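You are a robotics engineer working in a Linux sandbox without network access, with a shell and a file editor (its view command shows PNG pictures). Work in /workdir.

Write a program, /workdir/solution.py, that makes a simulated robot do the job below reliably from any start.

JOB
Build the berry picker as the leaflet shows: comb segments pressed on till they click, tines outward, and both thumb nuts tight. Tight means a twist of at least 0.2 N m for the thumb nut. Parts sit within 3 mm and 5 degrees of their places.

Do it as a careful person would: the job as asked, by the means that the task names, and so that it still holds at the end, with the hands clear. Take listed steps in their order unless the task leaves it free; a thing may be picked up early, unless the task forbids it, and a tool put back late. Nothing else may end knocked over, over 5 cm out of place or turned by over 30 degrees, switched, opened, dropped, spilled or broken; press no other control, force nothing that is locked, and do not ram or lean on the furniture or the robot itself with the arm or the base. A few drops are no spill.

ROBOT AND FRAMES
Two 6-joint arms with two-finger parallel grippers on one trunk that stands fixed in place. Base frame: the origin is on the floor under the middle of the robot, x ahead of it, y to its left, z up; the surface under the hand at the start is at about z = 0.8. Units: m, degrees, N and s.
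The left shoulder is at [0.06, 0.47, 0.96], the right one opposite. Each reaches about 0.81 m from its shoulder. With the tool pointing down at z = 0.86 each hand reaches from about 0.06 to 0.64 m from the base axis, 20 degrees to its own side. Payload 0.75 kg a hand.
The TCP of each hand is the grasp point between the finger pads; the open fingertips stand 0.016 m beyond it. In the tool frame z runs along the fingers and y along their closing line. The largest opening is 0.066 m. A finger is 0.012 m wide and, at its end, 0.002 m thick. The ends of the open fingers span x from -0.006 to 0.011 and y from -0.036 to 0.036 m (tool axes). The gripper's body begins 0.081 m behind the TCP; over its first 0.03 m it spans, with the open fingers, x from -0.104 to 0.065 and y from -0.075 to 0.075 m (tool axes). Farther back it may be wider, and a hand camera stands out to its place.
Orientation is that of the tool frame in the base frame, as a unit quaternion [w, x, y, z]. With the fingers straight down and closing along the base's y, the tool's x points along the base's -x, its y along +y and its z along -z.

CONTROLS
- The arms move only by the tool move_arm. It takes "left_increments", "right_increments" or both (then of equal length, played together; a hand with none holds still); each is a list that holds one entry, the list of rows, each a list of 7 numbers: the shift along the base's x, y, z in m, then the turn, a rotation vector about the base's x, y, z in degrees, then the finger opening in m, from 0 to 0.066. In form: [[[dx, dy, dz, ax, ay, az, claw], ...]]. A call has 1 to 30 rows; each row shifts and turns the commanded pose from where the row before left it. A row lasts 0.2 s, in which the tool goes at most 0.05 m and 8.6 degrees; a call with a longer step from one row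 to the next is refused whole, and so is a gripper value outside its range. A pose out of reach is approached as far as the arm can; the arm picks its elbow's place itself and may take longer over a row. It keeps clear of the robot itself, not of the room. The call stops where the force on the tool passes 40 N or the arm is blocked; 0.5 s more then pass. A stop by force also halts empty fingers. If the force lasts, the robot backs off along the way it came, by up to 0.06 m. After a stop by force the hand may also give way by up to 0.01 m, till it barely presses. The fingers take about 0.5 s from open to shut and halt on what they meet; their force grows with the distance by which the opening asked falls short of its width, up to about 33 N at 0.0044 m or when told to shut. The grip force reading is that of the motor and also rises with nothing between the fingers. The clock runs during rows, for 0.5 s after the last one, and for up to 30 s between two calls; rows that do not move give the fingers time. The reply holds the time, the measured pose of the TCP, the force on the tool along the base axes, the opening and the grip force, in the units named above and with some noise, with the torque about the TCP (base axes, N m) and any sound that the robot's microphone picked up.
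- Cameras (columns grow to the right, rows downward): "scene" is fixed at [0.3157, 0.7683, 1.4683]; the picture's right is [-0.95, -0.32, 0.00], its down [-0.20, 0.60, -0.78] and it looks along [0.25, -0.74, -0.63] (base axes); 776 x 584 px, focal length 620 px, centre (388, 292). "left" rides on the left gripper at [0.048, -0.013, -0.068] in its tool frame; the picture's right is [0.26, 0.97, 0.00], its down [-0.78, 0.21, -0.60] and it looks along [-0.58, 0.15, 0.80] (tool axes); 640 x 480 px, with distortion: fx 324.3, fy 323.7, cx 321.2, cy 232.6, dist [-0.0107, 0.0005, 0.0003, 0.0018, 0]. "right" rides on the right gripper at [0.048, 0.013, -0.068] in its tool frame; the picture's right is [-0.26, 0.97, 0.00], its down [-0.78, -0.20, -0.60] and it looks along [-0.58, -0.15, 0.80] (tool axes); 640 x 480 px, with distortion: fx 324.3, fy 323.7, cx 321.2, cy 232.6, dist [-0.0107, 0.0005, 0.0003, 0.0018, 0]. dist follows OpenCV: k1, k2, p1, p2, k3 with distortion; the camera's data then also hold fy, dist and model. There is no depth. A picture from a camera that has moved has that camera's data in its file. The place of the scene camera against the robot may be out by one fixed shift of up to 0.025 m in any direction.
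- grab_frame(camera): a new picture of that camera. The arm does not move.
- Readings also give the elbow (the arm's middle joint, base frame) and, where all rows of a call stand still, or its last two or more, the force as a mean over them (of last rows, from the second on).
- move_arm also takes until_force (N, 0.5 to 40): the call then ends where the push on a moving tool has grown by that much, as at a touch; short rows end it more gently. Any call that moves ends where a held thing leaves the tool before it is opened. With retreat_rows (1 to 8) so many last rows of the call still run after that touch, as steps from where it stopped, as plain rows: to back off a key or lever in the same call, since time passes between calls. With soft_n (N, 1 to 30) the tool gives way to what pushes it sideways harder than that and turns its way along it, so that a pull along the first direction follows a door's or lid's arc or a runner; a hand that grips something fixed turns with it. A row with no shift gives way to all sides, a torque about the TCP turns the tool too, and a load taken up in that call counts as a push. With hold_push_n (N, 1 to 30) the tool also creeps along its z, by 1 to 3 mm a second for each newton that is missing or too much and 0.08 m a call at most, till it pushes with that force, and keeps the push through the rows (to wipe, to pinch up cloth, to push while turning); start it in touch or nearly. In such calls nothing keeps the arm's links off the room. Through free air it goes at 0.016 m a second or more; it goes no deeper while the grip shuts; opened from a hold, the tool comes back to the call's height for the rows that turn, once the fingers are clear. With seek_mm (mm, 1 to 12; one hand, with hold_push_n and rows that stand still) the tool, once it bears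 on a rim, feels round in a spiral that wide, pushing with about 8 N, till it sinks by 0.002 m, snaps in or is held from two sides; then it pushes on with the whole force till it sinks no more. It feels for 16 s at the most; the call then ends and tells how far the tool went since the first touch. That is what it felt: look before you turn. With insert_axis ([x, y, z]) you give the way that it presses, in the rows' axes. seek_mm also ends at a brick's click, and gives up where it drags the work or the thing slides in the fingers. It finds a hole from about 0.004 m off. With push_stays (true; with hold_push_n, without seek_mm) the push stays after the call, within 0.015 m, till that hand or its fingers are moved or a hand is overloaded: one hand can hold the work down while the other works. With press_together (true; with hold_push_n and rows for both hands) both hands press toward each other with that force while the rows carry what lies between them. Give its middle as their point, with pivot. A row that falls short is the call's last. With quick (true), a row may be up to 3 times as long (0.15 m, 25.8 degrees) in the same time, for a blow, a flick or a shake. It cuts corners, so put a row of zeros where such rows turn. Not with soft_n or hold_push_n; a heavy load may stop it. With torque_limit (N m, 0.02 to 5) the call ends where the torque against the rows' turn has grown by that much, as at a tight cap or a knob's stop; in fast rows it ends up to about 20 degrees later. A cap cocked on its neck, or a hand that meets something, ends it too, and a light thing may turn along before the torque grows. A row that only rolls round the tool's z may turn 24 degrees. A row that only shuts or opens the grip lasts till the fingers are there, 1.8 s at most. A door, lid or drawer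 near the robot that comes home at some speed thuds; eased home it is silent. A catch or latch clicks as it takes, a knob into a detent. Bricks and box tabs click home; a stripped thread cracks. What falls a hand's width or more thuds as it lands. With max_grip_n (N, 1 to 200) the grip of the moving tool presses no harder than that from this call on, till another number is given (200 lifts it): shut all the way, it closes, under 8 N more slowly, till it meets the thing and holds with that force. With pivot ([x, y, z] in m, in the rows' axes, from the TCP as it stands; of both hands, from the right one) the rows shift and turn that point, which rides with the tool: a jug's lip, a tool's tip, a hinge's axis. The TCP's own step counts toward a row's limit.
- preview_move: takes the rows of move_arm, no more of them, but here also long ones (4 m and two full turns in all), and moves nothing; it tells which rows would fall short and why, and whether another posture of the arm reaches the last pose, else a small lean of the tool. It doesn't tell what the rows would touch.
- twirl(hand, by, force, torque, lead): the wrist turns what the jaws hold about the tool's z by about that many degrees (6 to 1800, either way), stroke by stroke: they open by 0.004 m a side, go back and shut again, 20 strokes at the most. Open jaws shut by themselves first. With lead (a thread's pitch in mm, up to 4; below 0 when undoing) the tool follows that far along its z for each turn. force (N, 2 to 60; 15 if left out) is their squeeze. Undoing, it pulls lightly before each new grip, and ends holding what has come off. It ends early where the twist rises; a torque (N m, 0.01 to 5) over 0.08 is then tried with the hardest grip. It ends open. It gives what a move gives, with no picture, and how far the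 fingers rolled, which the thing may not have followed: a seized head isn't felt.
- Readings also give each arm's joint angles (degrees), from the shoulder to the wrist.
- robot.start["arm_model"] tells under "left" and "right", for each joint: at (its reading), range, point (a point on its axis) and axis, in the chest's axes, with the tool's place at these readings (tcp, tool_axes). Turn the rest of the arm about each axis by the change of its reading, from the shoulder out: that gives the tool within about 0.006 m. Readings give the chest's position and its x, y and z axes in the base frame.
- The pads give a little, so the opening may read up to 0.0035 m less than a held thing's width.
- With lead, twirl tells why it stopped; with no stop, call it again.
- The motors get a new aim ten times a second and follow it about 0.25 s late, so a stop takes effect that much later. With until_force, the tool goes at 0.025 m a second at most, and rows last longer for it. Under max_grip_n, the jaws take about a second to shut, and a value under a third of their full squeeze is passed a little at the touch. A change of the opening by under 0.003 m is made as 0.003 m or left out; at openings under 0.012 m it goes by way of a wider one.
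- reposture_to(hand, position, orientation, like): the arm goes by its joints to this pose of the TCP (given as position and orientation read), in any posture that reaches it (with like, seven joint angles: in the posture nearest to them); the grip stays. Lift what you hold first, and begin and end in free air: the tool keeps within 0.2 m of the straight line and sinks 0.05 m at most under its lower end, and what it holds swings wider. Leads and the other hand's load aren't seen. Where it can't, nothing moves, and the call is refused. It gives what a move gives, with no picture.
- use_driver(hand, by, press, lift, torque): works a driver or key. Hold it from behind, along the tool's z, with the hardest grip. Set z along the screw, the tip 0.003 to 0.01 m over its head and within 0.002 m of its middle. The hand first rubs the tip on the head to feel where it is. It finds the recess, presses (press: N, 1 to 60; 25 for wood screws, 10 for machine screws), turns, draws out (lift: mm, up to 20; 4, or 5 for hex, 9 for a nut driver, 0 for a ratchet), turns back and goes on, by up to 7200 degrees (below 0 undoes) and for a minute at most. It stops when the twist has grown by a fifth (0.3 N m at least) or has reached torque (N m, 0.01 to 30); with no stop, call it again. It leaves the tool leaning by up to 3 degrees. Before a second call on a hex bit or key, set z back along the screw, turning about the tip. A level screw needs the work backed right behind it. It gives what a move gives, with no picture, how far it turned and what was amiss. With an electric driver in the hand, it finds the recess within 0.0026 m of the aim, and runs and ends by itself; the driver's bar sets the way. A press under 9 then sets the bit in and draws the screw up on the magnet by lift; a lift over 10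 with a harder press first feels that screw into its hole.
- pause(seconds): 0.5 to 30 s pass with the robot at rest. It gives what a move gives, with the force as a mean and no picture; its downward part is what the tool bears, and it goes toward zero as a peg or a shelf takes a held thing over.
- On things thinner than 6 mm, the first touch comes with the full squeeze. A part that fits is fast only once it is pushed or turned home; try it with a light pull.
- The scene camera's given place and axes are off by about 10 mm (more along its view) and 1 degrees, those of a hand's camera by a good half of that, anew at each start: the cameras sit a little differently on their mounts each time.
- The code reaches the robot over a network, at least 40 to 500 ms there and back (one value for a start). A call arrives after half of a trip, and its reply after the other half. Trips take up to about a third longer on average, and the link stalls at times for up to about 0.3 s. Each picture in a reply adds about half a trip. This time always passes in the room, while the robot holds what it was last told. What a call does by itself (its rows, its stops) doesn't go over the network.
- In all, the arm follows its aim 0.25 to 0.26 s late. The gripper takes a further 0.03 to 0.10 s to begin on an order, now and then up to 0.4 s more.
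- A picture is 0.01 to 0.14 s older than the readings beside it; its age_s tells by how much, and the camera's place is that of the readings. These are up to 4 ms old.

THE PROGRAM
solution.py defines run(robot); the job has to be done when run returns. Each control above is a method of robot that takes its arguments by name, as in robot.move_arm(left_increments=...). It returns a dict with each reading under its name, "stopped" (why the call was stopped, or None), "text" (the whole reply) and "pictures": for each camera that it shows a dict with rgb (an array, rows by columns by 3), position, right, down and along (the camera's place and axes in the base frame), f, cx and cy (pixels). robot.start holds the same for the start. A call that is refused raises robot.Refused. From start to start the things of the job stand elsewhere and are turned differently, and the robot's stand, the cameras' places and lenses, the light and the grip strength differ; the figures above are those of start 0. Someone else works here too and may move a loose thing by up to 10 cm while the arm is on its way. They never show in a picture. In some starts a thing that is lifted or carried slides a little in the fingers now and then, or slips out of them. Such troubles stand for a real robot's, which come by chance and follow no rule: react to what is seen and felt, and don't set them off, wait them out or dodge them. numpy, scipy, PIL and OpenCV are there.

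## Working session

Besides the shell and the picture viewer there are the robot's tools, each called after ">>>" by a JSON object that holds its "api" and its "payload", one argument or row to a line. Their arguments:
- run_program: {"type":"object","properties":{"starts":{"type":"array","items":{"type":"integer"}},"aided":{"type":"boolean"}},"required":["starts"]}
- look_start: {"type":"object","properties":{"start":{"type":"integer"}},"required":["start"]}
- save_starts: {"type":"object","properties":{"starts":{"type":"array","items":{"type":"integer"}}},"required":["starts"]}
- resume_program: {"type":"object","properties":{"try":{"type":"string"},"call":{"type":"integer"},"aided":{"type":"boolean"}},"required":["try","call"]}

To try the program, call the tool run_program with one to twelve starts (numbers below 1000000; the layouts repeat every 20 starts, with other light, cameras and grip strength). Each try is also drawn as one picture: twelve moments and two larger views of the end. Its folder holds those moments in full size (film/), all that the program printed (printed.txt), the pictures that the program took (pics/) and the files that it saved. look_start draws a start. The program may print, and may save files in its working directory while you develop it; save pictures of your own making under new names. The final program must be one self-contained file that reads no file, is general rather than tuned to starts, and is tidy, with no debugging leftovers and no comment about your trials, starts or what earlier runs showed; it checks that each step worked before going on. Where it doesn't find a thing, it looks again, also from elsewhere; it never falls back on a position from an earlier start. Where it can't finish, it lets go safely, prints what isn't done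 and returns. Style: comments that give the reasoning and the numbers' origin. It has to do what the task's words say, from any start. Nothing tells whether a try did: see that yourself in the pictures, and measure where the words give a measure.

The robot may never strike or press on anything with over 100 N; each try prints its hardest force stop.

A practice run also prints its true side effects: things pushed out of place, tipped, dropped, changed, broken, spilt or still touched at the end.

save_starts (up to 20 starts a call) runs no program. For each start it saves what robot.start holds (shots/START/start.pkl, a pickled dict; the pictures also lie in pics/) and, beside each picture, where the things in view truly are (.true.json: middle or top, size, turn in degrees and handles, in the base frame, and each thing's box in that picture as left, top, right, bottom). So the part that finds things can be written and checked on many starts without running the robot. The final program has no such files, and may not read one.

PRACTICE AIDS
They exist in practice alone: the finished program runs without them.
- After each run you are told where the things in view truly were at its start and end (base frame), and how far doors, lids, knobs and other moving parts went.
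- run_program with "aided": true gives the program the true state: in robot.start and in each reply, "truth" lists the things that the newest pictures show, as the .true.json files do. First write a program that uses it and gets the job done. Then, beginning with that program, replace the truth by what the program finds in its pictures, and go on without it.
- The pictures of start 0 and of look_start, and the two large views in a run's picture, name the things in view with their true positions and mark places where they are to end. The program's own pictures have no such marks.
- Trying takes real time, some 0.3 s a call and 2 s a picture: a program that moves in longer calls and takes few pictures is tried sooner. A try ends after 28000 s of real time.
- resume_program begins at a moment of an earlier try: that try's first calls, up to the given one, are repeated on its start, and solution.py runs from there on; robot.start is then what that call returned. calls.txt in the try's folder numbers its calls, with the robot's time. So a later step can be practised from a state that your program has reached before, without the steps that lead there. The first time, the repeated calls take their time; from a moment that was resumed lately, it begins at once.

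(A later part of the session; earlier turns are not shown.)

```bash
cd /workdir && cat src/c_zparts.py && cat src/f_find.py
```

```text
# ---------------------------------------------------------------------------
# The parts, in mm, measured from many views of them. Each has its origin in the
# middle of its underside and the floor's axes: x from the comb to the back, z up.
# ---------------------------------------------------------------------------
PLATE = 9.0          # thickness of the floor and of the handle plate
WALL = 62.0          # height of the sides and the back
ROD_X, ROD_Y, ROD_TOP = 11.5, 61.5, 94.0
COMB_X, COMB_PITCH = -54.0, 18.0
BACK_X, NOTCH_X = 59.0, -30.0


def make_floor():
    s = Shape()
    s.box((-65, 65), (-68, 68), (0, PLATE), WOOD)
    for i, x in itertools.product(range(6), (COMB_X - 5.5, COMB_X + 5.5)):
        stud = (x, (i - 2.5) * COMB_PITCH)
        s.bar(stud, 2, PLATE, PLATE + 10, 2.35, METAL, pitch=4, cone=1.5)
        s.ring(np.r_[stud, PLATE + 10], Z, 1.4, METAL, 4)
    for (x, y), side in itertools.product([(COMB_X, ROD_Y), (50, ROD_Y), (BACK_X, 35)], (-1, 1)):
        s.bar((x, side * y), 2, PLATE, PLATE + 14, 3.0, METAL, cone=1.2)
        s.ring(np.r_[x, side * y, PLATE + 13], Z, 2.9, METAL, 6)
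    for side in (-1, 1):
        s.bar((ROD_X, side * ROD_Y), 2, PLATE, ROD_TOP, 2.75, METAL, cone=2)
        s.ring(np.r_[ROD_X, side * ROD_Y, ROD_TOP], Z, 1.9, METAL, 6)
    return s.done()


def make_comb():
    s = Shape()
    s.box((-11, 11), (-8.5, 8.5), (0, 18), BLACK, pitch=1.5)
    for y in (-4.5, 4.5):
        s.bar((y, 4.0), 0, -87, -11, 1.5, TINE, pitch=4)
    for x in (-5.5, 5.5):
        s.ring(np.r_[x, 0, 0], -Z, 2.6, HOLE, 8)
    return s.done()


def make_bar():
    s = Shape()
    s.prism([(-68, 0), (-55, 0), (-55, 19), (55, 19), (55, 0), (68, 0), (68, 28), (-68, 28)],
            0, -9.8, 9.8, METAL,
            [[(-68, 19), (68, 19), (68, 28), (-68, 28)],
             [(-68, 0), (-55, 0), (-55, 28), (-68, 28)], [(55, 0), (68, 0), (68, 28), (55, 28)]])
    for side in (-1, 1):
        s.ring(np.r_[0, side * ROD_Y, 28], Z, 3.5, HOLE)
        s.ring(np.r_[0, side * ROD_Y, 0], -Z, 3.5, HOLE)
    return s.done()


def make_side():
    s = Shape()
    s.prism([(0, -42), (28.3, -42), (28.3, -65), (41.5, -65), (WALL, -42), (WALL, -35), (53, -35),
             (53, -25), (WALL, -25), (WALL, 65), (0, 65)], 1, -6.5, 6.5, RED,
            [[(0, -42), (53, -42), (53, 65), (0, 65)],
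             [(28.3, -65), (41.5, -65), (WALL, -42), (WALL, -35), (28.3, -35)],
             [(28.3, -25), (WALL, -25), (WALL, 65), (28.3, 65)]])
    for x in (ROD_X, 50):
        s.ring(np.r_[x, 0, WALL], Z, 3.4, HOLE)
        s.ring(np.r_[x, 0, 0], -Z, 3.4, HOLE)
    return s.done()


def make_back():
    s = Shape()
    s.box((-6, 6), (-54, 54), (0, WALL), RED)
    for y in (-35, 35):
        s.ring(np.r_[0, y, WALL], Z, 3.4, HOLE)
    return s.done()


def make_gate():
    s = Shape()
    s.box((-2, 2), (-52, 52), (0, 48), YELLOW)
    s.bar((48, 0), 1, -67, 67, 3.9, YELLOW)
    for side in (-1, 1):
        s.ring(np.r_[0, side * 67, 48], Y * side, 3.9, YELLOW)
    return s.done()


def make_flap():
    """All that stands out of the gate in the shade under the handle plate: its two upright edges."""
    s = Shape()
    for side in (-1, 1):
        s.edge((-2, side * 52, 11), (-2, side * 52, 38), -X, Y * side, YELLOW, pitch=1)
    s.solid([(-2, -52), (2, -52), (2, 52), (-2, 52)], 2, 0, 48)
    return s.done()


def make_lid():
    """The handle plate."""
    s = Shape()
    s.box((-53.5, 53.5), (-68, 68), (0, PLATE), WOOD)
    for side in (-1, 1):
        s.box(sorted((side * 41.5, side * 50.5)), (-8.5, 8.5), (PLATE, 51), WOOD)
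        s.ring(np.r_[0, side * ROD_Y, PLATE], Z, 3.4, HOLE)
        for x in np.arange(-38, 39, 4.0):    # the grip is a barrel, 22 mm across in its middle
            s.edge((x - 1, 0, 41.5), (x + 1, 0, 41.5), X, X, RED, count=1,
                   radius=side * (11.1 - 2.0 * (x / 41.5) ** 2))
    angles = np.arange(8) * np.pi / 4
    s.solid(np.c_[np.cos(angles), np.sin(angles)] * 9.5 + (0, 41.5), 0, -41.5, 41.5)
    return s.done()


def make_nut():
    s = Shape()
    s.bar((0, 0), 2, 4, 15, 13, YELLOW, pitch=2)
    s.ring(np.r_[0, 0, 16], Z, 12.55, YELLOW, 36)
    s.ring(np.r_[0, 0, 4], -Z, 13, YELLOW, 36)
    s.ring(np.r_[0, 0, 16], Z, 3.05, HOLE, 16)
    s.solid([(-5, -5), (5, -5), (5, 5), (-5, 5)], 2, 0, 4)      # the hub on which it stands
    return s.done()


def make_rack():
    """The half of a rack that holds one thin part."""
    s = Shape()
    s.box((-45, 45), (-22, 22), (0, 18), WOOD, pitch=4)
    return s.done()


def make_space():
    """The room that the picker takes up. Its tines stand out over the board, 11 mm above it."""
    s = Shape()
    s.box((-143, -65), (-52, 52), (-15, 25), TINE, pitch=8)
    s.box((-61, 61), (-64, 64), (0, 100), WOOD, pitch=8)
    return s.done()


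def make_board():
    """The work board, with its origin on top."""
    s = Shape()
    s.box((-210, 210), (-380, 380), (-15, 0), BOARD, pitch=12)
    return s.done()


def make_surroundings():
    """What stands round the board and is tall: a grow bag off its left end, the leaflet behind."""
    s = Shape()
    angles = np.arange(20) * np.pi / 10
    for radius, low, high in ((158, -15, 75), (172, 75, 235)):
        s.prism(np.c_[np.cos(angles), np.sin(angles)] * radius + (-16, 581), 2, low, high, BLACK, pitch=25)
    s.box((235, 400), (-500, 500), (-15, 400), BLACK, pitch=100)
    return s.done()


SHAPES = dict(board=make_board(), surroundings=make_surroundings(),
              floor=make_floor(), comb=make_comb(), bar=make_bar(), side=make_side(),
              back=make_back(), gate=make_gate(), lid=make_lid(), nut=make_nut(),
              flap=make_flap(), rack=make_rack(), space=make_space())


NAMES = dict(comb='comb segment', bar='clamp bar', side='side', back='back', gate='gate', lid='handle plate',
             nut='thumb nut')
# Where the parts belong on the floor, in the leaflet's order.
SEATS = dict(comb=[(COMB_X, (2.5 - i) * COMB_PITCH, PLATE) for i in range(6)],
             bar=[(COMB_X, 0, PLATE)],
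             side=[(0, ROD_Y, PLATE), (0, -ROD_Y, PLATE)],
             back=[(BACK_X, 0, PLATE)],
             gate=[(NOTCH_X, 0, PLATE + 53 + 3.9 - 48)],
             lid=[(ROD_X, 0, PLATE + WALL)],
             nut=[(ROD_X, ROD_Y, 2 * PLATE + WALL), (ROD_X, -ROD_Y, 2 * PLATE + WALL)])
# The way in, from where a part clears its neighbours: x and z from its seat, and a turn about z.
# The back and the gate have little play between the sides, so they go in askew and are squared in there.
WAYS_IN = dict(comb=[(0, 27, 0)], bar=[(0, 32, 0)], side=[(0, 102, 0)], lid=[(0, 40, 0)], nut=[(0, 31, 0)],
               back=[(-22, 74, 28), (-22, 42, 28), (-22, 38, 0), (0, 34, 0)],
               gate=[(0, 73, 26), (0, 34, 26), (0, 29, 0)])
# Where it has to be threaded on or in: the height above its seat, and the points of it that must hit.
ENTRIES = dict(comb=[(10, [(-11, 0, 0), (11, 0, 0)])],
               bar=[(15, [(0, -ROD_Y, 0), (0, ROD_Y, 0)])],
               side=[(85, [(ROD_X, 0, 0)]), (14, [(50, 0, 0)])],
               back=[(14, [(0, -35, 0), (0, 35, 0)])],
               gate=[(7, [(0, -ROD_Y, 48), (0, ROD_Y, 48)])],
               lid=[(23, [(0, -ROD_Y, 0), (0, ROD_Y, 0)])],
               nut=[(14, [(0, 0, 0)])])
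# How many turns about its z leave a part looking the same.
SYMMETRY = dict(board=2, floor=1, comb=1, side=1, bar=2, back=2, gate=2, lid=2, nut=24)
# The thin parts come standing in the slots of racks: a slot's pose in the part's frame.
SLOTS = dict(side=flat(10 * MM, 0, -6 * MM), back=flat(0, 0, -6 * MM, np.pi / 2), gate=flat(0, 0, -6 * MM, np.pi / 2))
# How a part may lie after a fall, as turns in degrees from upright: first the ways from which one
# quarter turn of a hand rights it, then those that take two.
FALLEN = dict(comb=([90 * X, -90 * X, 90 * Y], [180 * X]), bar=([90 * X], [90 * Y, 180 * X]),
              side=([90 * Y], [90 * X, -90 * X, 180 * X]), back=([90 * X], [90 * Y]),
              gate=([], [90 * Y]), nut=([90 * X], [180 * X]))
# A fallen gate is not righted, but laid into its notches as it is, and swings down by itself.
LAID_FLAT = pose(Z * 48 * MM, rot(-90 * DEG * Y)) @ pose(-Z * 48 * MM)


class Rest:
    """One way for a part to lie: its pose T over a spot on the board, and its shape so turned."""

    def __init__(self, kind, turn, quarters):
        self.T, self.quarters, self.shape = pose(turn=rot(turn * DEG)), quarters, Shape()
        self.T[:2, 3] = -self.T[:2, 2] * SHAPES[kind].middle[2]
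        self.T[2, 3] = -apply(self.T, SHAPES[kind].hull)[:, 2].min() if quarters else 0
        self.shape.add(SHAPES[kind], self.T)
        self.shape.done()


@functools.lru_cache(None)
def rests_of(kind):
    """Upright comes first."""
    return [Rest(kind, turn, quarters)
            for quarters, turns in enumerate(([0 * X], *FALLEN.get(kind, ()))) for turn in turns]


@functools.lru_cache(None)
def twins(kind):
    return np.array([pose(turn=rot(Z * 2 * np.pi * i / SYMMETRY[kind])) for i in range(SYMMETRY[kind])])


def rest_of(part):
    """Which of these ways a part lies."""
    return max(rests_of(part.kind), key=lambda rest: ((part.T @ twins(part.kind))[:, 2, :3] @ rest.T[2, :3]).max())

# ---------------------------------------------------------------------------
# Searching: pictures are laid onto level planes, where the top edges of an
# upright part look the same from everywhere and can be matched by a stencil.
# ---------------------------------------------------------------------------
CELL = 2 * MM
HEADINGS = np.arange(16) * np.pi / 8


@functools.lru_cache(None)
def stencil(shape):
    """A shape's edges from straight above: points, the headings out of the shape, and their stuff."""
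    eye = Z * 100.0
    points, out, _, seen = shape.outline(eye)
    keep = seen & (np.abs(shape.tangents[:, 2]) < 0.3) & (shape.stuff != HOLE) & ~shape.hides(points, eye)
    if WOOD in shape.stuff:
        keep &= shape.stuff != METAL    # the floor's pegs are too fine for the cells
    keep = np.flatnonzero(keep)[::max(keep.sum() // 60, 1)]
    return points[keep], np.arctan2(out[keep, 1], out[keep, 0]), shape.stuff[keep]


class Overhead:
    """Several pictures of a square or oblong of the work frame."""

    def __init__(self, pictures, middle, half):
        axes = [np.arange(m - h, m + h, CELL) for m, h in zip(middle, half)]
        self.grid = np.stack(np.meshgrid(*axes, indexing='ij'), -1)
        self.pictures, self.known = pictures, {}

    def edges(self, level, stuff):
        """For each heading and cell, how much the pictures show an edge of that stuff there."""
        if (level, stuff) not in self.known:
            points = np.dstack([self.grid, np.full(self.grid.shape[:2], level)])
            total = np.zeros((len(HEADINGS), *points.shape[:2]), np.float32)
            weights = np.full(points.shape[:2], 0.02, np.float32)
            for picture in self.pictures:
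                local = apply(inv(picture.camera), points)
                pixels = picture.project(local)
                steep = (picture.camera[2, 3] - level) / np.linalg.norm(local, axis=2)
                weight = np.float32(steep ** 3 * (picture.shows(pixels, 6) & (local[..., 2] > 0.03) & (steep > 0.45)))
                column, row, columns, rows = cv2.boundingRect(np.uint8(weight > 0))
                if min(rows, columns) > 2:
                    box = np.s_[row:row + rows, column:column + columns]
                    total[:, box[0], box[1]] += weight[box] * edges_by_heading(picture.sample(pixels[box]), stuff)
                    weights += weight
            self.known[level, stuff] = np.uint8(255 * total / weights)
        return self.known[level, stuff]

    def shown_in(self, colour, points):
        """The largest share of the points that any one picture shows in a colour."""
        most = 0
        for picture in self.pictures:
            pixels = picture.project(apply(inv(picture.camera), points))
            u, v, _ = hues(picture.sample(pixels[None])[0])
            suits = {BOARD: (u < -0.03) & (v - u > 0.14), RED: u > 0.3, YELLOW: v - u > 0.2}[colour]
            most = max(most, np.mean(picture.shows(pixels) & suits))
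        return most

    def may_be_slot(self, T):
        """Along a rack's slot the board is hidden on both sides."""
        return all(self.shown_in(BOARD, apply(T, np.linspace((-35, y, 6), (35, y, 6), 15) * MM)) < 0.3
                   for y in (-13, 13))

    def has_its_colour(self, kind, T):
        """The edges of the board and the table might pass for those of a plain plate."""
        shape = SHAPES[kind]
        inside = apply(T, (shape.probes[::9] + shape.middle) / 2)
        return kind not in SLOTS or self.shown_in(shape.stuff[0], inside) > 0.5

    def search(self, shape, height, most, symmetry=1):
        """The likeliest poses of a shape that stands at a height, the best first, with their scores."""
        points, headings, stuff = stencil(shape)
        levels = np.round((points[:, 2] + height) / (3 * MM)) * 3 * MM
        rim = int(np.linalg.norm(points[:, :2], axis=1).max() / CELL) + 1
        maps = {key: np.pad(self.edges(*key), ((0, 0), (rim, rim), (rim, rim))) for key in set(zip(levels, stuff))}
        # Each of the outline's four sides has to be there, or any long edge would pass for a part.
        sides = np.where(stuff == TINE, 4, np.rint(headings / (np.pi / 2)) % 4)
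        sides = [np.flatnonzero(sides == side) for side in np.unique(sides)]
        rows, columns = self.grid.shape[:2]
        best, best_yaw = np.zeros((2, rows, columns), np.float32)
        for yaw in np.arange(0, 360 / symmetry, 3) * DEG:
            cells = np.rint((points @ rot(Z * yaw).T)[:, :2] / CELL).astype(int) + rim
            bins = np.rint((headings + yaw) / HEADINGS[1]).astype(int) % len(HEADINGS)
            score = np.ones((rows, columns), np.float32)
            for side in sides:
                total = np.zeros((rows, columns), np.uint16)
                for i in side:
                    total += maps[levels[i], stuff[i]][bins[i], cells[i, 0]:, cells[i, 1]:][:rows, :columns]
                score *= total * np.float32(0.9 / 255 / len(side)) + np.float32(0.1)
            best_yaw[score > best] = yaw
            best = np.maximum(best, score)
        best, found = best ** (1 / len(sides)), []
        for _ in range(most):
            cell = np.unravel_index(best.argmax(), best.shape)
            found.append((best[cell], flat(*self.grid[cell], height, best_yaw[cell])))
            cv2.circle(best, (int(cell[1]), int(cell[0])), int(11 * MM / CELL), 0, -1)
        return found


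def edges_by_heading(colour, stuff):
    u, v, light = hues(colour)
    if stuff == BLACK:      # a comb's head is about as bright as the board, but grey instead of green
        green = (v - u) / 2
        board = np.clip(np.percentile(green, 75), 0.09, 0.2)
        filled = soft(np.abs(green + 0.125 - board), 0.06, 0.025) * soft(light, 5.5, 5.3) * soft(np.abs(u), 0.25, 0.15)
    elif stuff == RED:      # a wall's top often borders on its own flank
        filled = soft(u, 0.35, 0.55)
    along_x, along_y = (cv2.Sobel(colour, cv2.CV_32F, *order) / 8 for order in ((0, 1), (1, 0)))
    xx, yy, xy = (along_x ** 2).sum(2), (along_y ** 2).sum(2), (along_x * along_y).sum(2)
    heading = 0.5 * np.arctan2(2 * xy, xx - yy)
    contrast = (xx + yy) / (4.0 + 0.06 * colour.mean(2)) ** 2
    rows, columns = np.indices(heading.shape, np.float32)

    def beside(image):
        return (cv2.remap(image, columns + step * np.sin(heading), rows + step * np.cos(heading),
                          cv2.INTER_LINEAR, borderMode=cv2.BORDER_REPLICATE) for step in (-1.5, 1.5))
    agree = np.cos(heading - np.float32(HEADINGS)[:, None, None])
    if stuff in (BLACK, RED):
        behind, ahead = beside(np.float32(filled))
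        suits = np.where(agree > 0, behind * (1 - 0.4 * ahead), ahead * (1 - 0.4 * behind))
        contrast *= 4
    else:
        behind, ahead = beside(colour)
        suits = np.where(agree > 0, likeness(stuff, behind, ahead), likeness(stuff, ahead, behind))
    return contrast / (1 + contrast) * suits * soft(np.abs(agree), 0.86, 0.97)


def resting(shape, T, parts):
    """The pose in which a shape settles from T: on the table, on the parts, or across their edges."""
    T = flat(*T[:2, 3], 0, yaw_of(T))
    points = np.vstack([np.linspace(corners, np.roll(corners, 2, 0), 12).reshape(-1, 3) for corners in shape.corners]
                       + [shape.probes])
    ground = np.full(len(points), SHAPES['board'].low[2])
    for part in parts:
        if np.linalg.norm(apply(part.T, part.shape.middle) - apply(T, shape.middle)) < part.shape.span + shape.span:
            ground = np.maximum(ground, part.shape.heights(part.T, apply(T, points)))
    # Its middle sinks as low as it can, by a shift and two tilts, with no point underground.
    lift = np.c_[np.ones(len(points)), points[:, 1], -points[:, 0]]
    z, *tilt = linprog((1, 0, 0), -lift, points[:, 2] - ground, bounds=(-0.5, 0.5)).x
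    return nudge(T, np.r_[0, 0, z, tilt, 0])
```

```bash
cd /workdir && cat src/d_arm.py
```

```text
# ---------------------------------------------------------------------------
# The arms. Joints are (waist, shoulder, elbow, forearm roll, wrist pitch, tool roll).
# Poses are kept in the work frame: that of the picker's floor where it was first seen.
# ---------------------------------------------------------------------------
UPPER = np.array([0.06, 0.0, 0.3])      # shoulder to elbow at rest, from arm_model
FOREARM, HAND = 0.3, 0.1998             # elbow to wrist, wrist to TCP
DOWN = np.diag([-1.0, 1.0, -1.0])       # the tool pointing down, its camera toward the robot
TIP = np.array([3.3, 0, 16]) * MM       # middle of the fingertips' edge in the tool frame
OPEN = 0.066
PITCH_MOST, ROLL_MOST = 124 * DEG, 173 * DEG    # the wrist's ranges end at 126 and 175 degrees
# A joint's aim has to lead it by the sag to carry the arm, and by the band on top of that to
# overcome its friction. Measured by stepping the arms to and fro, with the wrist 0.5 m out;
# the shoulder's figures grow with that distance, by the last two (per m).
SAG = np.array([0, -1.24, -0.52, 0, 0, 0]) * DEG
BAND = np.array([0.35, 0.70, 0.43, 0.12, 0.14, 0.26]) * DEG
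SAG_GROWTH, BAND_GROWTH = -3.2 * DEG, 1.4 * DEG
STIFFNESS = np.array([75, 150, 185, 38, 40, 25])    # N m for a radian of lead, from the same steps
# What is unknown about an arm before it has seen anything, as standard deviations after the
# manual's figures: six joint zeros, the camera's place on the hand, the robot's place.
ARM_DOUBT = np.r_[np.array([1, 1, 1, 2.5, 2.5, 4]) * DEG, [7 * MM] * 3, [0.6 * DEG] * 3,
                  np.array([15, 15, 8]) * MM, np.array([0.4, 0.4, 2]) * DEG]
# What these 18 numbers leave unexplained of a well-seen pose.
ARM_NOISE = spread(0.3, 0.1)


def finger_pieces(gap):
    """Corners (mm, tool frame) of the fingers' blades and of their thick roots."""
    blade = [(x, y, 16) for x in (-1.7, 8.3) for y in (0, 1.6)]
    neck = [(x, y, -25) for x in (-16.4, 16.4) for y in (4.1, 19.7)]
    root = [(x, y, z) for x in (-26, 26) for y in (4.1, 30) for z in (-43, -81)]
    return [(np.array(piece) + (0, gap / MM / 2, 0)) * (1, side, 1)
            for piece in (blade + neck, neck + root) for side in (-1, 1)]


def make_blades(gap):
    s = Shape()
    for piece in finger_pieces(gap)[:2]:
        s.lump(piece, BLACK, pitch=1.5)
    return s.done()


@functools.lru_cache(None)
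def make_hand(gap):
    """All that rides with the tool, as one hand's camera shows the other hand."""
    s = Shape()
    for piece in finger_pieces(gap):
        s.lump(piece, BLACK, pitch=4)
    s.box((-30, 27), (-75, 75), (-102, -81), BLACK, 8)       # the fingers' rail
    s.box((27, 64), (-25, 25), (-88, -60), BLACK, 8)         # the camera on its stalk
    s.box((-104, -30), (-23, 23), (-135, -97), BLACK, 8)     # the bracket opposite
    s.box((-32, 32), (-32, 32), (-230, -102), BLACK, 15)     # the wrist
    return s.done()


def glide(A, B, shift=10 * MM, turn=4 * DEG):
    """Poses on the straight way from A to B, in steps no longer than given."""
    way, swing = B[:3, 3] - A[:3, 3], rotvec(B @ inv(A))
    count = int(max(np.linalg.norm(way) / shift, np.linalg.norm(swing) / turn)) + 1
    return np.array([pose(A[:3, 3] + way * s, rot(swing * s) @ A[:3, :3])
                     for s in np.arange(1, count + 1) / count])


def joint_line(a, b):
    """Rows from a to b at about 0.2 m/s."""
    count = int(np.max(np.abs(b - a) / (np.array([4, 4, 5, 7, 7, 8]) * DEG))) + 1
    return list(np.linspace(a, b, count + 1)[1:])


class Trouble(Exception):
    """A step that did not work."""


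class Missing(Trouble):
    """Marks a part as lost, so that it is searched for before the next attempt."""

    def __init__(self, part, what='is not where it was'):
        super().__init__('the %s %s' % (NAMES.get(part.kind, part.kind), what))
        part.lost = True


class Arm:
    def __init__(self, robot, name):
        self.robot, self.name = robot, name
        self.sign = -1 if name == 'left' else 1
        start = robot.start
        self.shoulder = np.add(start['chest position'], start['arm_model'][name]['point'][1])
        self.base = np.eye(4)
        self.errors, self.doubt, self.sightings = np.zeros(18), np.diag(ARM_DOUBT ** 2), []
        self.grip, self.load, self.carry = OPEN, None, None
        self.pressed = self.clicked = False     # whether the load has met the picker, and clicked
        self.hold = self.taken = None       # the load's pose in the tool frame: now, and when it was taken
        self.park = self.solve(pose((0.22, -self.sign * 0.33, 1.12), DOWN))     # high, by its own shoulder
        self.take_readings(start)
        self.mount = inv(self.chain(self.q)) @ Picture(start['pictures'][name]).told
        # The joints' aims, the way each last moved (-1, 0, 1), and the lead that was found missing.
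        self.aim, self.way, self.bias = self.q, np.zeros(6), np.zeros(6)
        self.shunned = []       # postures in which the present step has gone wrong

    # ----- kinematics -----
    def chain(self, q, joints=False):
        """The tool's pose for joint angles q as the motors reckon it (and elbow and wrist)."""
        upper = rot(Z * self.sign * q[0]) @ rot(Y * q[1])
        fore = upper @ rot(Y * q[2])
        wrist = fore @ rot(Z * self.sign * q[3]) @ rot(Y * q[4])
        elbow_at = self.shoulder + upper @ UPPER
        wrist_at = elbow_at + fore[:, 2] * FOREARM
        T = pose(wrist_at + wrist[:, 2] * HAND, wrist @ rot(Z * self.sign * q[5]))
        return (T, elbow_at, wrist_at) if joints else T

    def solve(self, T):
        """The inverse of chain, elbow up; T may be a stack of poses."""
        w = T[..., :3, 3] - HAND * T[..., :3, 2] - self.shoulder
        upper, crank = np.linalg.norm(UPPER), np.arctan2(UPPER[0], UPPER[2])
        heading = np.arctan2(w[..., 1], w[..., 0])
        bend = np.arccos(np.clip(((w ** 2).sum(-1) - upper ** 2 - FOREARM ** 2) / (2 * upper * FOREARM), -1, 1))
        lift = (np.arctan2(np.hypot(w[..., 0], w[..., 1]), w[..., 2])
                - np.arctan2(FOREARM * np.sin(bend), upper + FOREARM * np.cos(bend)))
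        fore = Rotation.from_euler('ZY', np.stack([heading, lift + bend], -1).reshape(-1, 2)).as_matrix()
        M = np.swapaxes(fore, 1, 2).reshape(T[..., :3, :3].shape) @ T[..., :3, :3]
        return np.stack([self.sign * heading, lift - crank, bend + crank,
                         self.sign * np.arctan2(M[..., 1, 2], M[..., 0, 2]),
                         np.arccos(np.clip(M[..., 2, 2], -1, 1)),
                         self.sign * np.arctan2(M[..., 2, 1], -M[..., 2, 0])], -1)

    def footing(self, errors=None):
        """The robot's base frame in the work frame."""
        return nudge(np.eye(4), (self.errors if errors is None else errors)[12:]) @ self.base

    def tool_at(self, q, errors=None):
        """Where the tool truly is when the motors read q."""
        errors = self.errors if errors is None else errors
        return self.footing(errors) @ self.chain(q + errors[:6])

    def lens(self, errors=None):
        """Where the camera truly is in the tool frame."""
        return nudge(self.mount, (self.errors if errors is None else errors)[6:12])

    def joints_for(self, T):
        return self.solve(inv(self.footing()) @ T) - self.errors[:6]

    @property
    def tool(self):
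        return self.tool_at(self.q)

    # ----- learning the arm's errors from pictures -----
    def expect(self, q, T, errors=None):
        """A pose in the camera's axes: of the work frame at joint angles q, else of the tool."""
        camera = self.lens(errors) if q is None else self.tool_at(q, errors) @ self.lens(errors)
        return inv(camera) @ T

    def slopes(self, q, T):
        here = self.expect(q, T)
        return np.array([between(here, self.expect(q, T, self.errors + step)) for step in np.eye(18) * 1e-5]).T / 1e-5

    def doubt_of(self, q, T):
        J = self.slopes(q, T)
        return J @ self.doubt @ J.T + ARM_NOISE

    def learn(self, q, T, found):
        """Takes in that a thing at the known pose T was found thus in a picture."""
        damp = np.linalg.inv(np.eye(6) + found.info @ ARM_NOISE)
        self.sightings.append((q, T, found.T, damp @ found.info, damp @ found.pull))
        for _ in range(3):
            info = np.diag(ARM_DOUBT ** -2.0)
            pull = -info @ self.errors
            for q, T, seen, weight, lean in self.sightings:
                J = self.slopes(q, T)
                info += J.T @ weight @ J
                pull += J.T @ (lean - weight @ between(seen, self.expect(q, T)))
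            self.doubt = np.linalg.inv(info)
            self.errors = self.errors + self.doubt @ pull

    # ----- moving -----
    def aim_for(self, q, way):
        farther = np.hypot(*(self.chain(q, joints=True)[2] - self.shoulder)[:2]) - 0.5
        aim = q + SAG + way * BAND + self.bias
        aim[1] += farther * (SAG_GROWTH + way[1] * BAND_GROWTH)
        aim[4] = min(aim[4], PITCH_MOST)
        return aim

    def take_readings(self, reply):
        w, x, y, z = reply[self.name + '_orientation']
        self.q = self.solve(pose(reply[self.name + '_position'], Rotation.from_quat([x, y, z, w]).as_matrix()))
        self.gap = reply[self.name + '_finger_gap']
        self.reply = self.listen(reply)

    def listen(self, reply):
        sounds = reply.get('text', '').partition('heard')[2]
        self.clicked |= 'snap' in sounds or 'click' in sounds
        return reply

    def check_load(self):
        """Even the thinnest part, the gate, keeps the fingers 3 mm apart."""
        if self.load and self.gap < 1.2 * MM:
            part, self.load, self.grip = self.load, None, 0.02
            part.T = self.tool @ self.hold
            raise Missing(part, 'has slipped out of the fingers')

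    def anchor(self, q):
        """Goes to q by absolute pose, after which the commanded pose is known exactly."""
        T = self.chain(q)
        x, y, z, w = Rotation.from_matrix(T[:3, :3]).as_quat()
        try:
            self.take_readings(self.robot.reposture_to(
                hand=self.name, position=T[:3, 3].tolist(), orientation=[w, x, y, z],
                like=np.insert(q / DEG, 2, 0).tolist()))
            self.aim = np.array(q)
            if self.reply['stopped']: say('ANCHOR STOPPED', brief(self.reply))
        except self.robot.Refused as e:
            say('ANCHOR REFUSED', e)
            self.play([q] * 2)
        self.way = np.zeros(6)
        self.check_load()

    def play(self, aims):
        """Sends joint aims as rows; tells whether all of them were played."""
        rows, last = [], self.chain(self.aim)
        for T in map(self.chain, aims):
            for step in glide(last, T, 49 * MM, 8.5 * DEG):
                rows.append([*(step[:3, 3] - last[:3, 3]), *rotvec(step @ inv(last)) / DEG, self.grip])
                last = step
        rows = np.round(rows, 6).tolist()
        for i in range(0, len(rows), 30):
            try:
                self.take_readings(self.robot.move_arm(**{self.name + '_increments': [rows[i:i + 30]]}))
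                cut_short = self.reply['stopped'] or any('out of reach' in key for key in self.reply)
                if cut_short: say('STOPPED', brief(self.reply), self.reply[self.name + '_wrist_force'])
            except self.robot.Refused as e:
                say('REFUSED', e)
                cut_short = True
            if cut_short:
                self.aim = self.q
                return False
        self.aim = np.array(aims[-1])
        return True

    def send(self, aims):
        """Like play. A stop leaves the commanded pose unknown, so the arm is anchored where it is."""
        played = self.play(aims)
        if not played:
            self.anchor(self.aim_for(self.q, np.zeros(6)))
        self.check_load()
        return played

    def jacobian(self, q, point=(0, 0, 0)):
        """How a point of the tool shifts and the tool turns, in the work frame, with each joint."""
        here = self.tool_at(q)
        near = [self.tool_at(q + step) for step in np.eye(6) * 1e-5]
        return np.array([np.r_[apply(T, point) - apply(here, point), rotvec(T @ inv(here))] for T in near]).T / 1e-5

    def aims_along(self, path):
        last, aims = self.q, []
        for q in path:
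            moves = np.abs(q - last) > 0.05 * DEG
            self.way = np.where(moves, np.sign(q - last), self.way)
            last = np.where(moves, q, last)
            aims.append(self.aim_for(last, self.way))
        return aims

    def follow(self, path, rest=1):
        """Takes the joints along a path, each aim leading by the joint's band."""
        aims = self.aims_along(path)
        return self.send(aims + aims[-1:] * rest)

    def line(self, T, shift=15 * MM, turn=6 * DEG, rest=1):
        return self.follow(self.joints_for(glide(self.tool, T, shift, turn)), rest)

    def ramp(self, T, point, drift=(0, 0), roll=0.03 * DEG):
        """The way down to T, as a function that gives the tool's pose at a height above it.

        A joint at rest may be anywhere within its band, but one that slides trails its aim by a
        known amount. So the tool also tilts a little as it comes down, about a point of its own,
        just enough to keep the waist and the elbow sliding (by roll and 0.06 degrees a mm).
        drift is a sideways offset for each unit of height, to pass a neighbour."""
        J, up = self.jacobian(self.joints_for(T), point), np.r_[drift, 1]
        plain = np.linalg.solve(J, np.r_[up, 0, 0, 0])
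        rates = plain[0] + np.copysign(roll / MM, plain[0]), min(plain[2], -0.06 * DEG / MM)
        tilt = J[3:] @ np.linalg.solve(np.vstack([J[[0, 1, 2, 5]], np.eye(6)[[0, 2]]]), np.r_[up, 0, rates])
        pivot = apply(T, point)

        def at(height):
            turn = rot(tilt * max(height, 0))
            return pose(pivot - turn @ pivot + (up if height > 0 else Z) * height, turn) @ T
        return at

    def sliding(self, ramp):
        return np.sign(self.joints_for(ramp(1 * MM)) - self.joints_for(ramp(3 * MM)))

    def poise(self, ramp, height):
        """Goes to a height on a ramp. Rows add up small errors, so it ends by absolute pose."""
        top = ramp(height)
        if np.linalg.norm(top[:3, 3] - self.tool[:3, 3]) > 4 * MM:
            self.line(top, shift=8 * MM, rest=0)
        self.anchor(self.aim_for(self.joints_for(top), -self.sliding(ramp)))

    def step_down(self, ramp, height):
        """A step of about a centimetre down a ramp. Made in one go, it repeats to 0.3 mm;
        in slow rows the joints would stick and slip."""
        self.anchor(self.aim_for(self.joints_for(ramp(height)), self.sliding(ramp)))
        self.way = self.sliding(ramp)

    def ease_down(self, ramp, top, bottom):
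        """Down a ramp at 15 mm/s, to set a part on what will bear it."""
        self.way = self.sliding(ramp)
        aims = [self.aim_for(self.joints_for(ramp(h)), self.way)
                for h in np.linspace(top, bottom, int(abs(top - bottom) / (3 * MM)) + 2)]
        return self.send(aims + aims[-1:] * 2)

    def adapt(self, T, gain=0.7):
        """After a free slide to T. Some of the miss is chance, so not all of it is made good."""
        if abs(self.tool[2, 3] - T[2, 3]) < 6 * MM:
            self.bias = np.clip(self.bias + gain * (self.joints_for(T) - self.q), -1.5 * DEG, 1.5 * DEG)

    def lead_for(self, q, force, point):
        """What the aims need to press straight down. A command that merely lay lower would push
        sideways as well, so each joint gets the lead for its share of the load."""
        return self.jacobian(q, point)[:3].T @ (-Z * force) / STIFFNESS

    def push(self, force, point):
        """Presses down from where the tool is."""
        lead = self.lead_for(self.q, force, point)
        self.way = np.where(np.abs(lead) > 0.2 * BAND, np.sign(lead), 0)
        return self.send(np.linspace(self.aim, self.aim_for(self.q, self.way) + lead, 4)[[1, 2, 3, 3, 3]])

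    def bear_along(self, path, force, point):
        """Like follow, but pressing down all the way."""
        return self.send([aim + self.lead_for(q, force, point) for q, aim in zip(path, self.aims_along(path))])

    def relax(self):
        self.way = np.zeros(6)
        return self.send(np.linspace(self.aim, self.aim_for(self.q, self.way), 3)[[1, 2, 2]])

    # ----- seeing -----
    def photo(self):
        picture = Picture(self.listen(self.robot.grab_frame(camera=self.name))['pictures'][self.name])
        picture.q, picture.gap = self.solve(picture.told @ inv(self.mount)), self.gap
        picture.arm, picture.camera = self, self.tool_at(picture.q) @ self.lens()
        self.mask_fingers(picture)
        return picture

    def mask_fingers(self, picture, margin=3):
        mask = np.zeros(picture.free.shape, np.uint8)
        for piece in finger_pieces(picture.gap):
            # Points all over the piece, as some of its corners lie behind the lens.
            share = np.linspace(0, 1, 9)[:, None, None, None]
            points = apply(inv(self.lens()), (piece * share + piece[:, None] * (1 - share)).reshape(-1, 3) * MM)
            points = points[points[:, 2] > 6 * MM]
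            pixels = points[:, :2] / points[:, 2:] * picture.f + picture.centre
            cv2.fillConvexPoly(mask, cv2.convexHull(np.round(pixels).astype(np.int32)), 1)
        picture.free = cv2.dilate(mask, np.ones((2 * margin + 1,) * 2, np.uint8)) == 0
```

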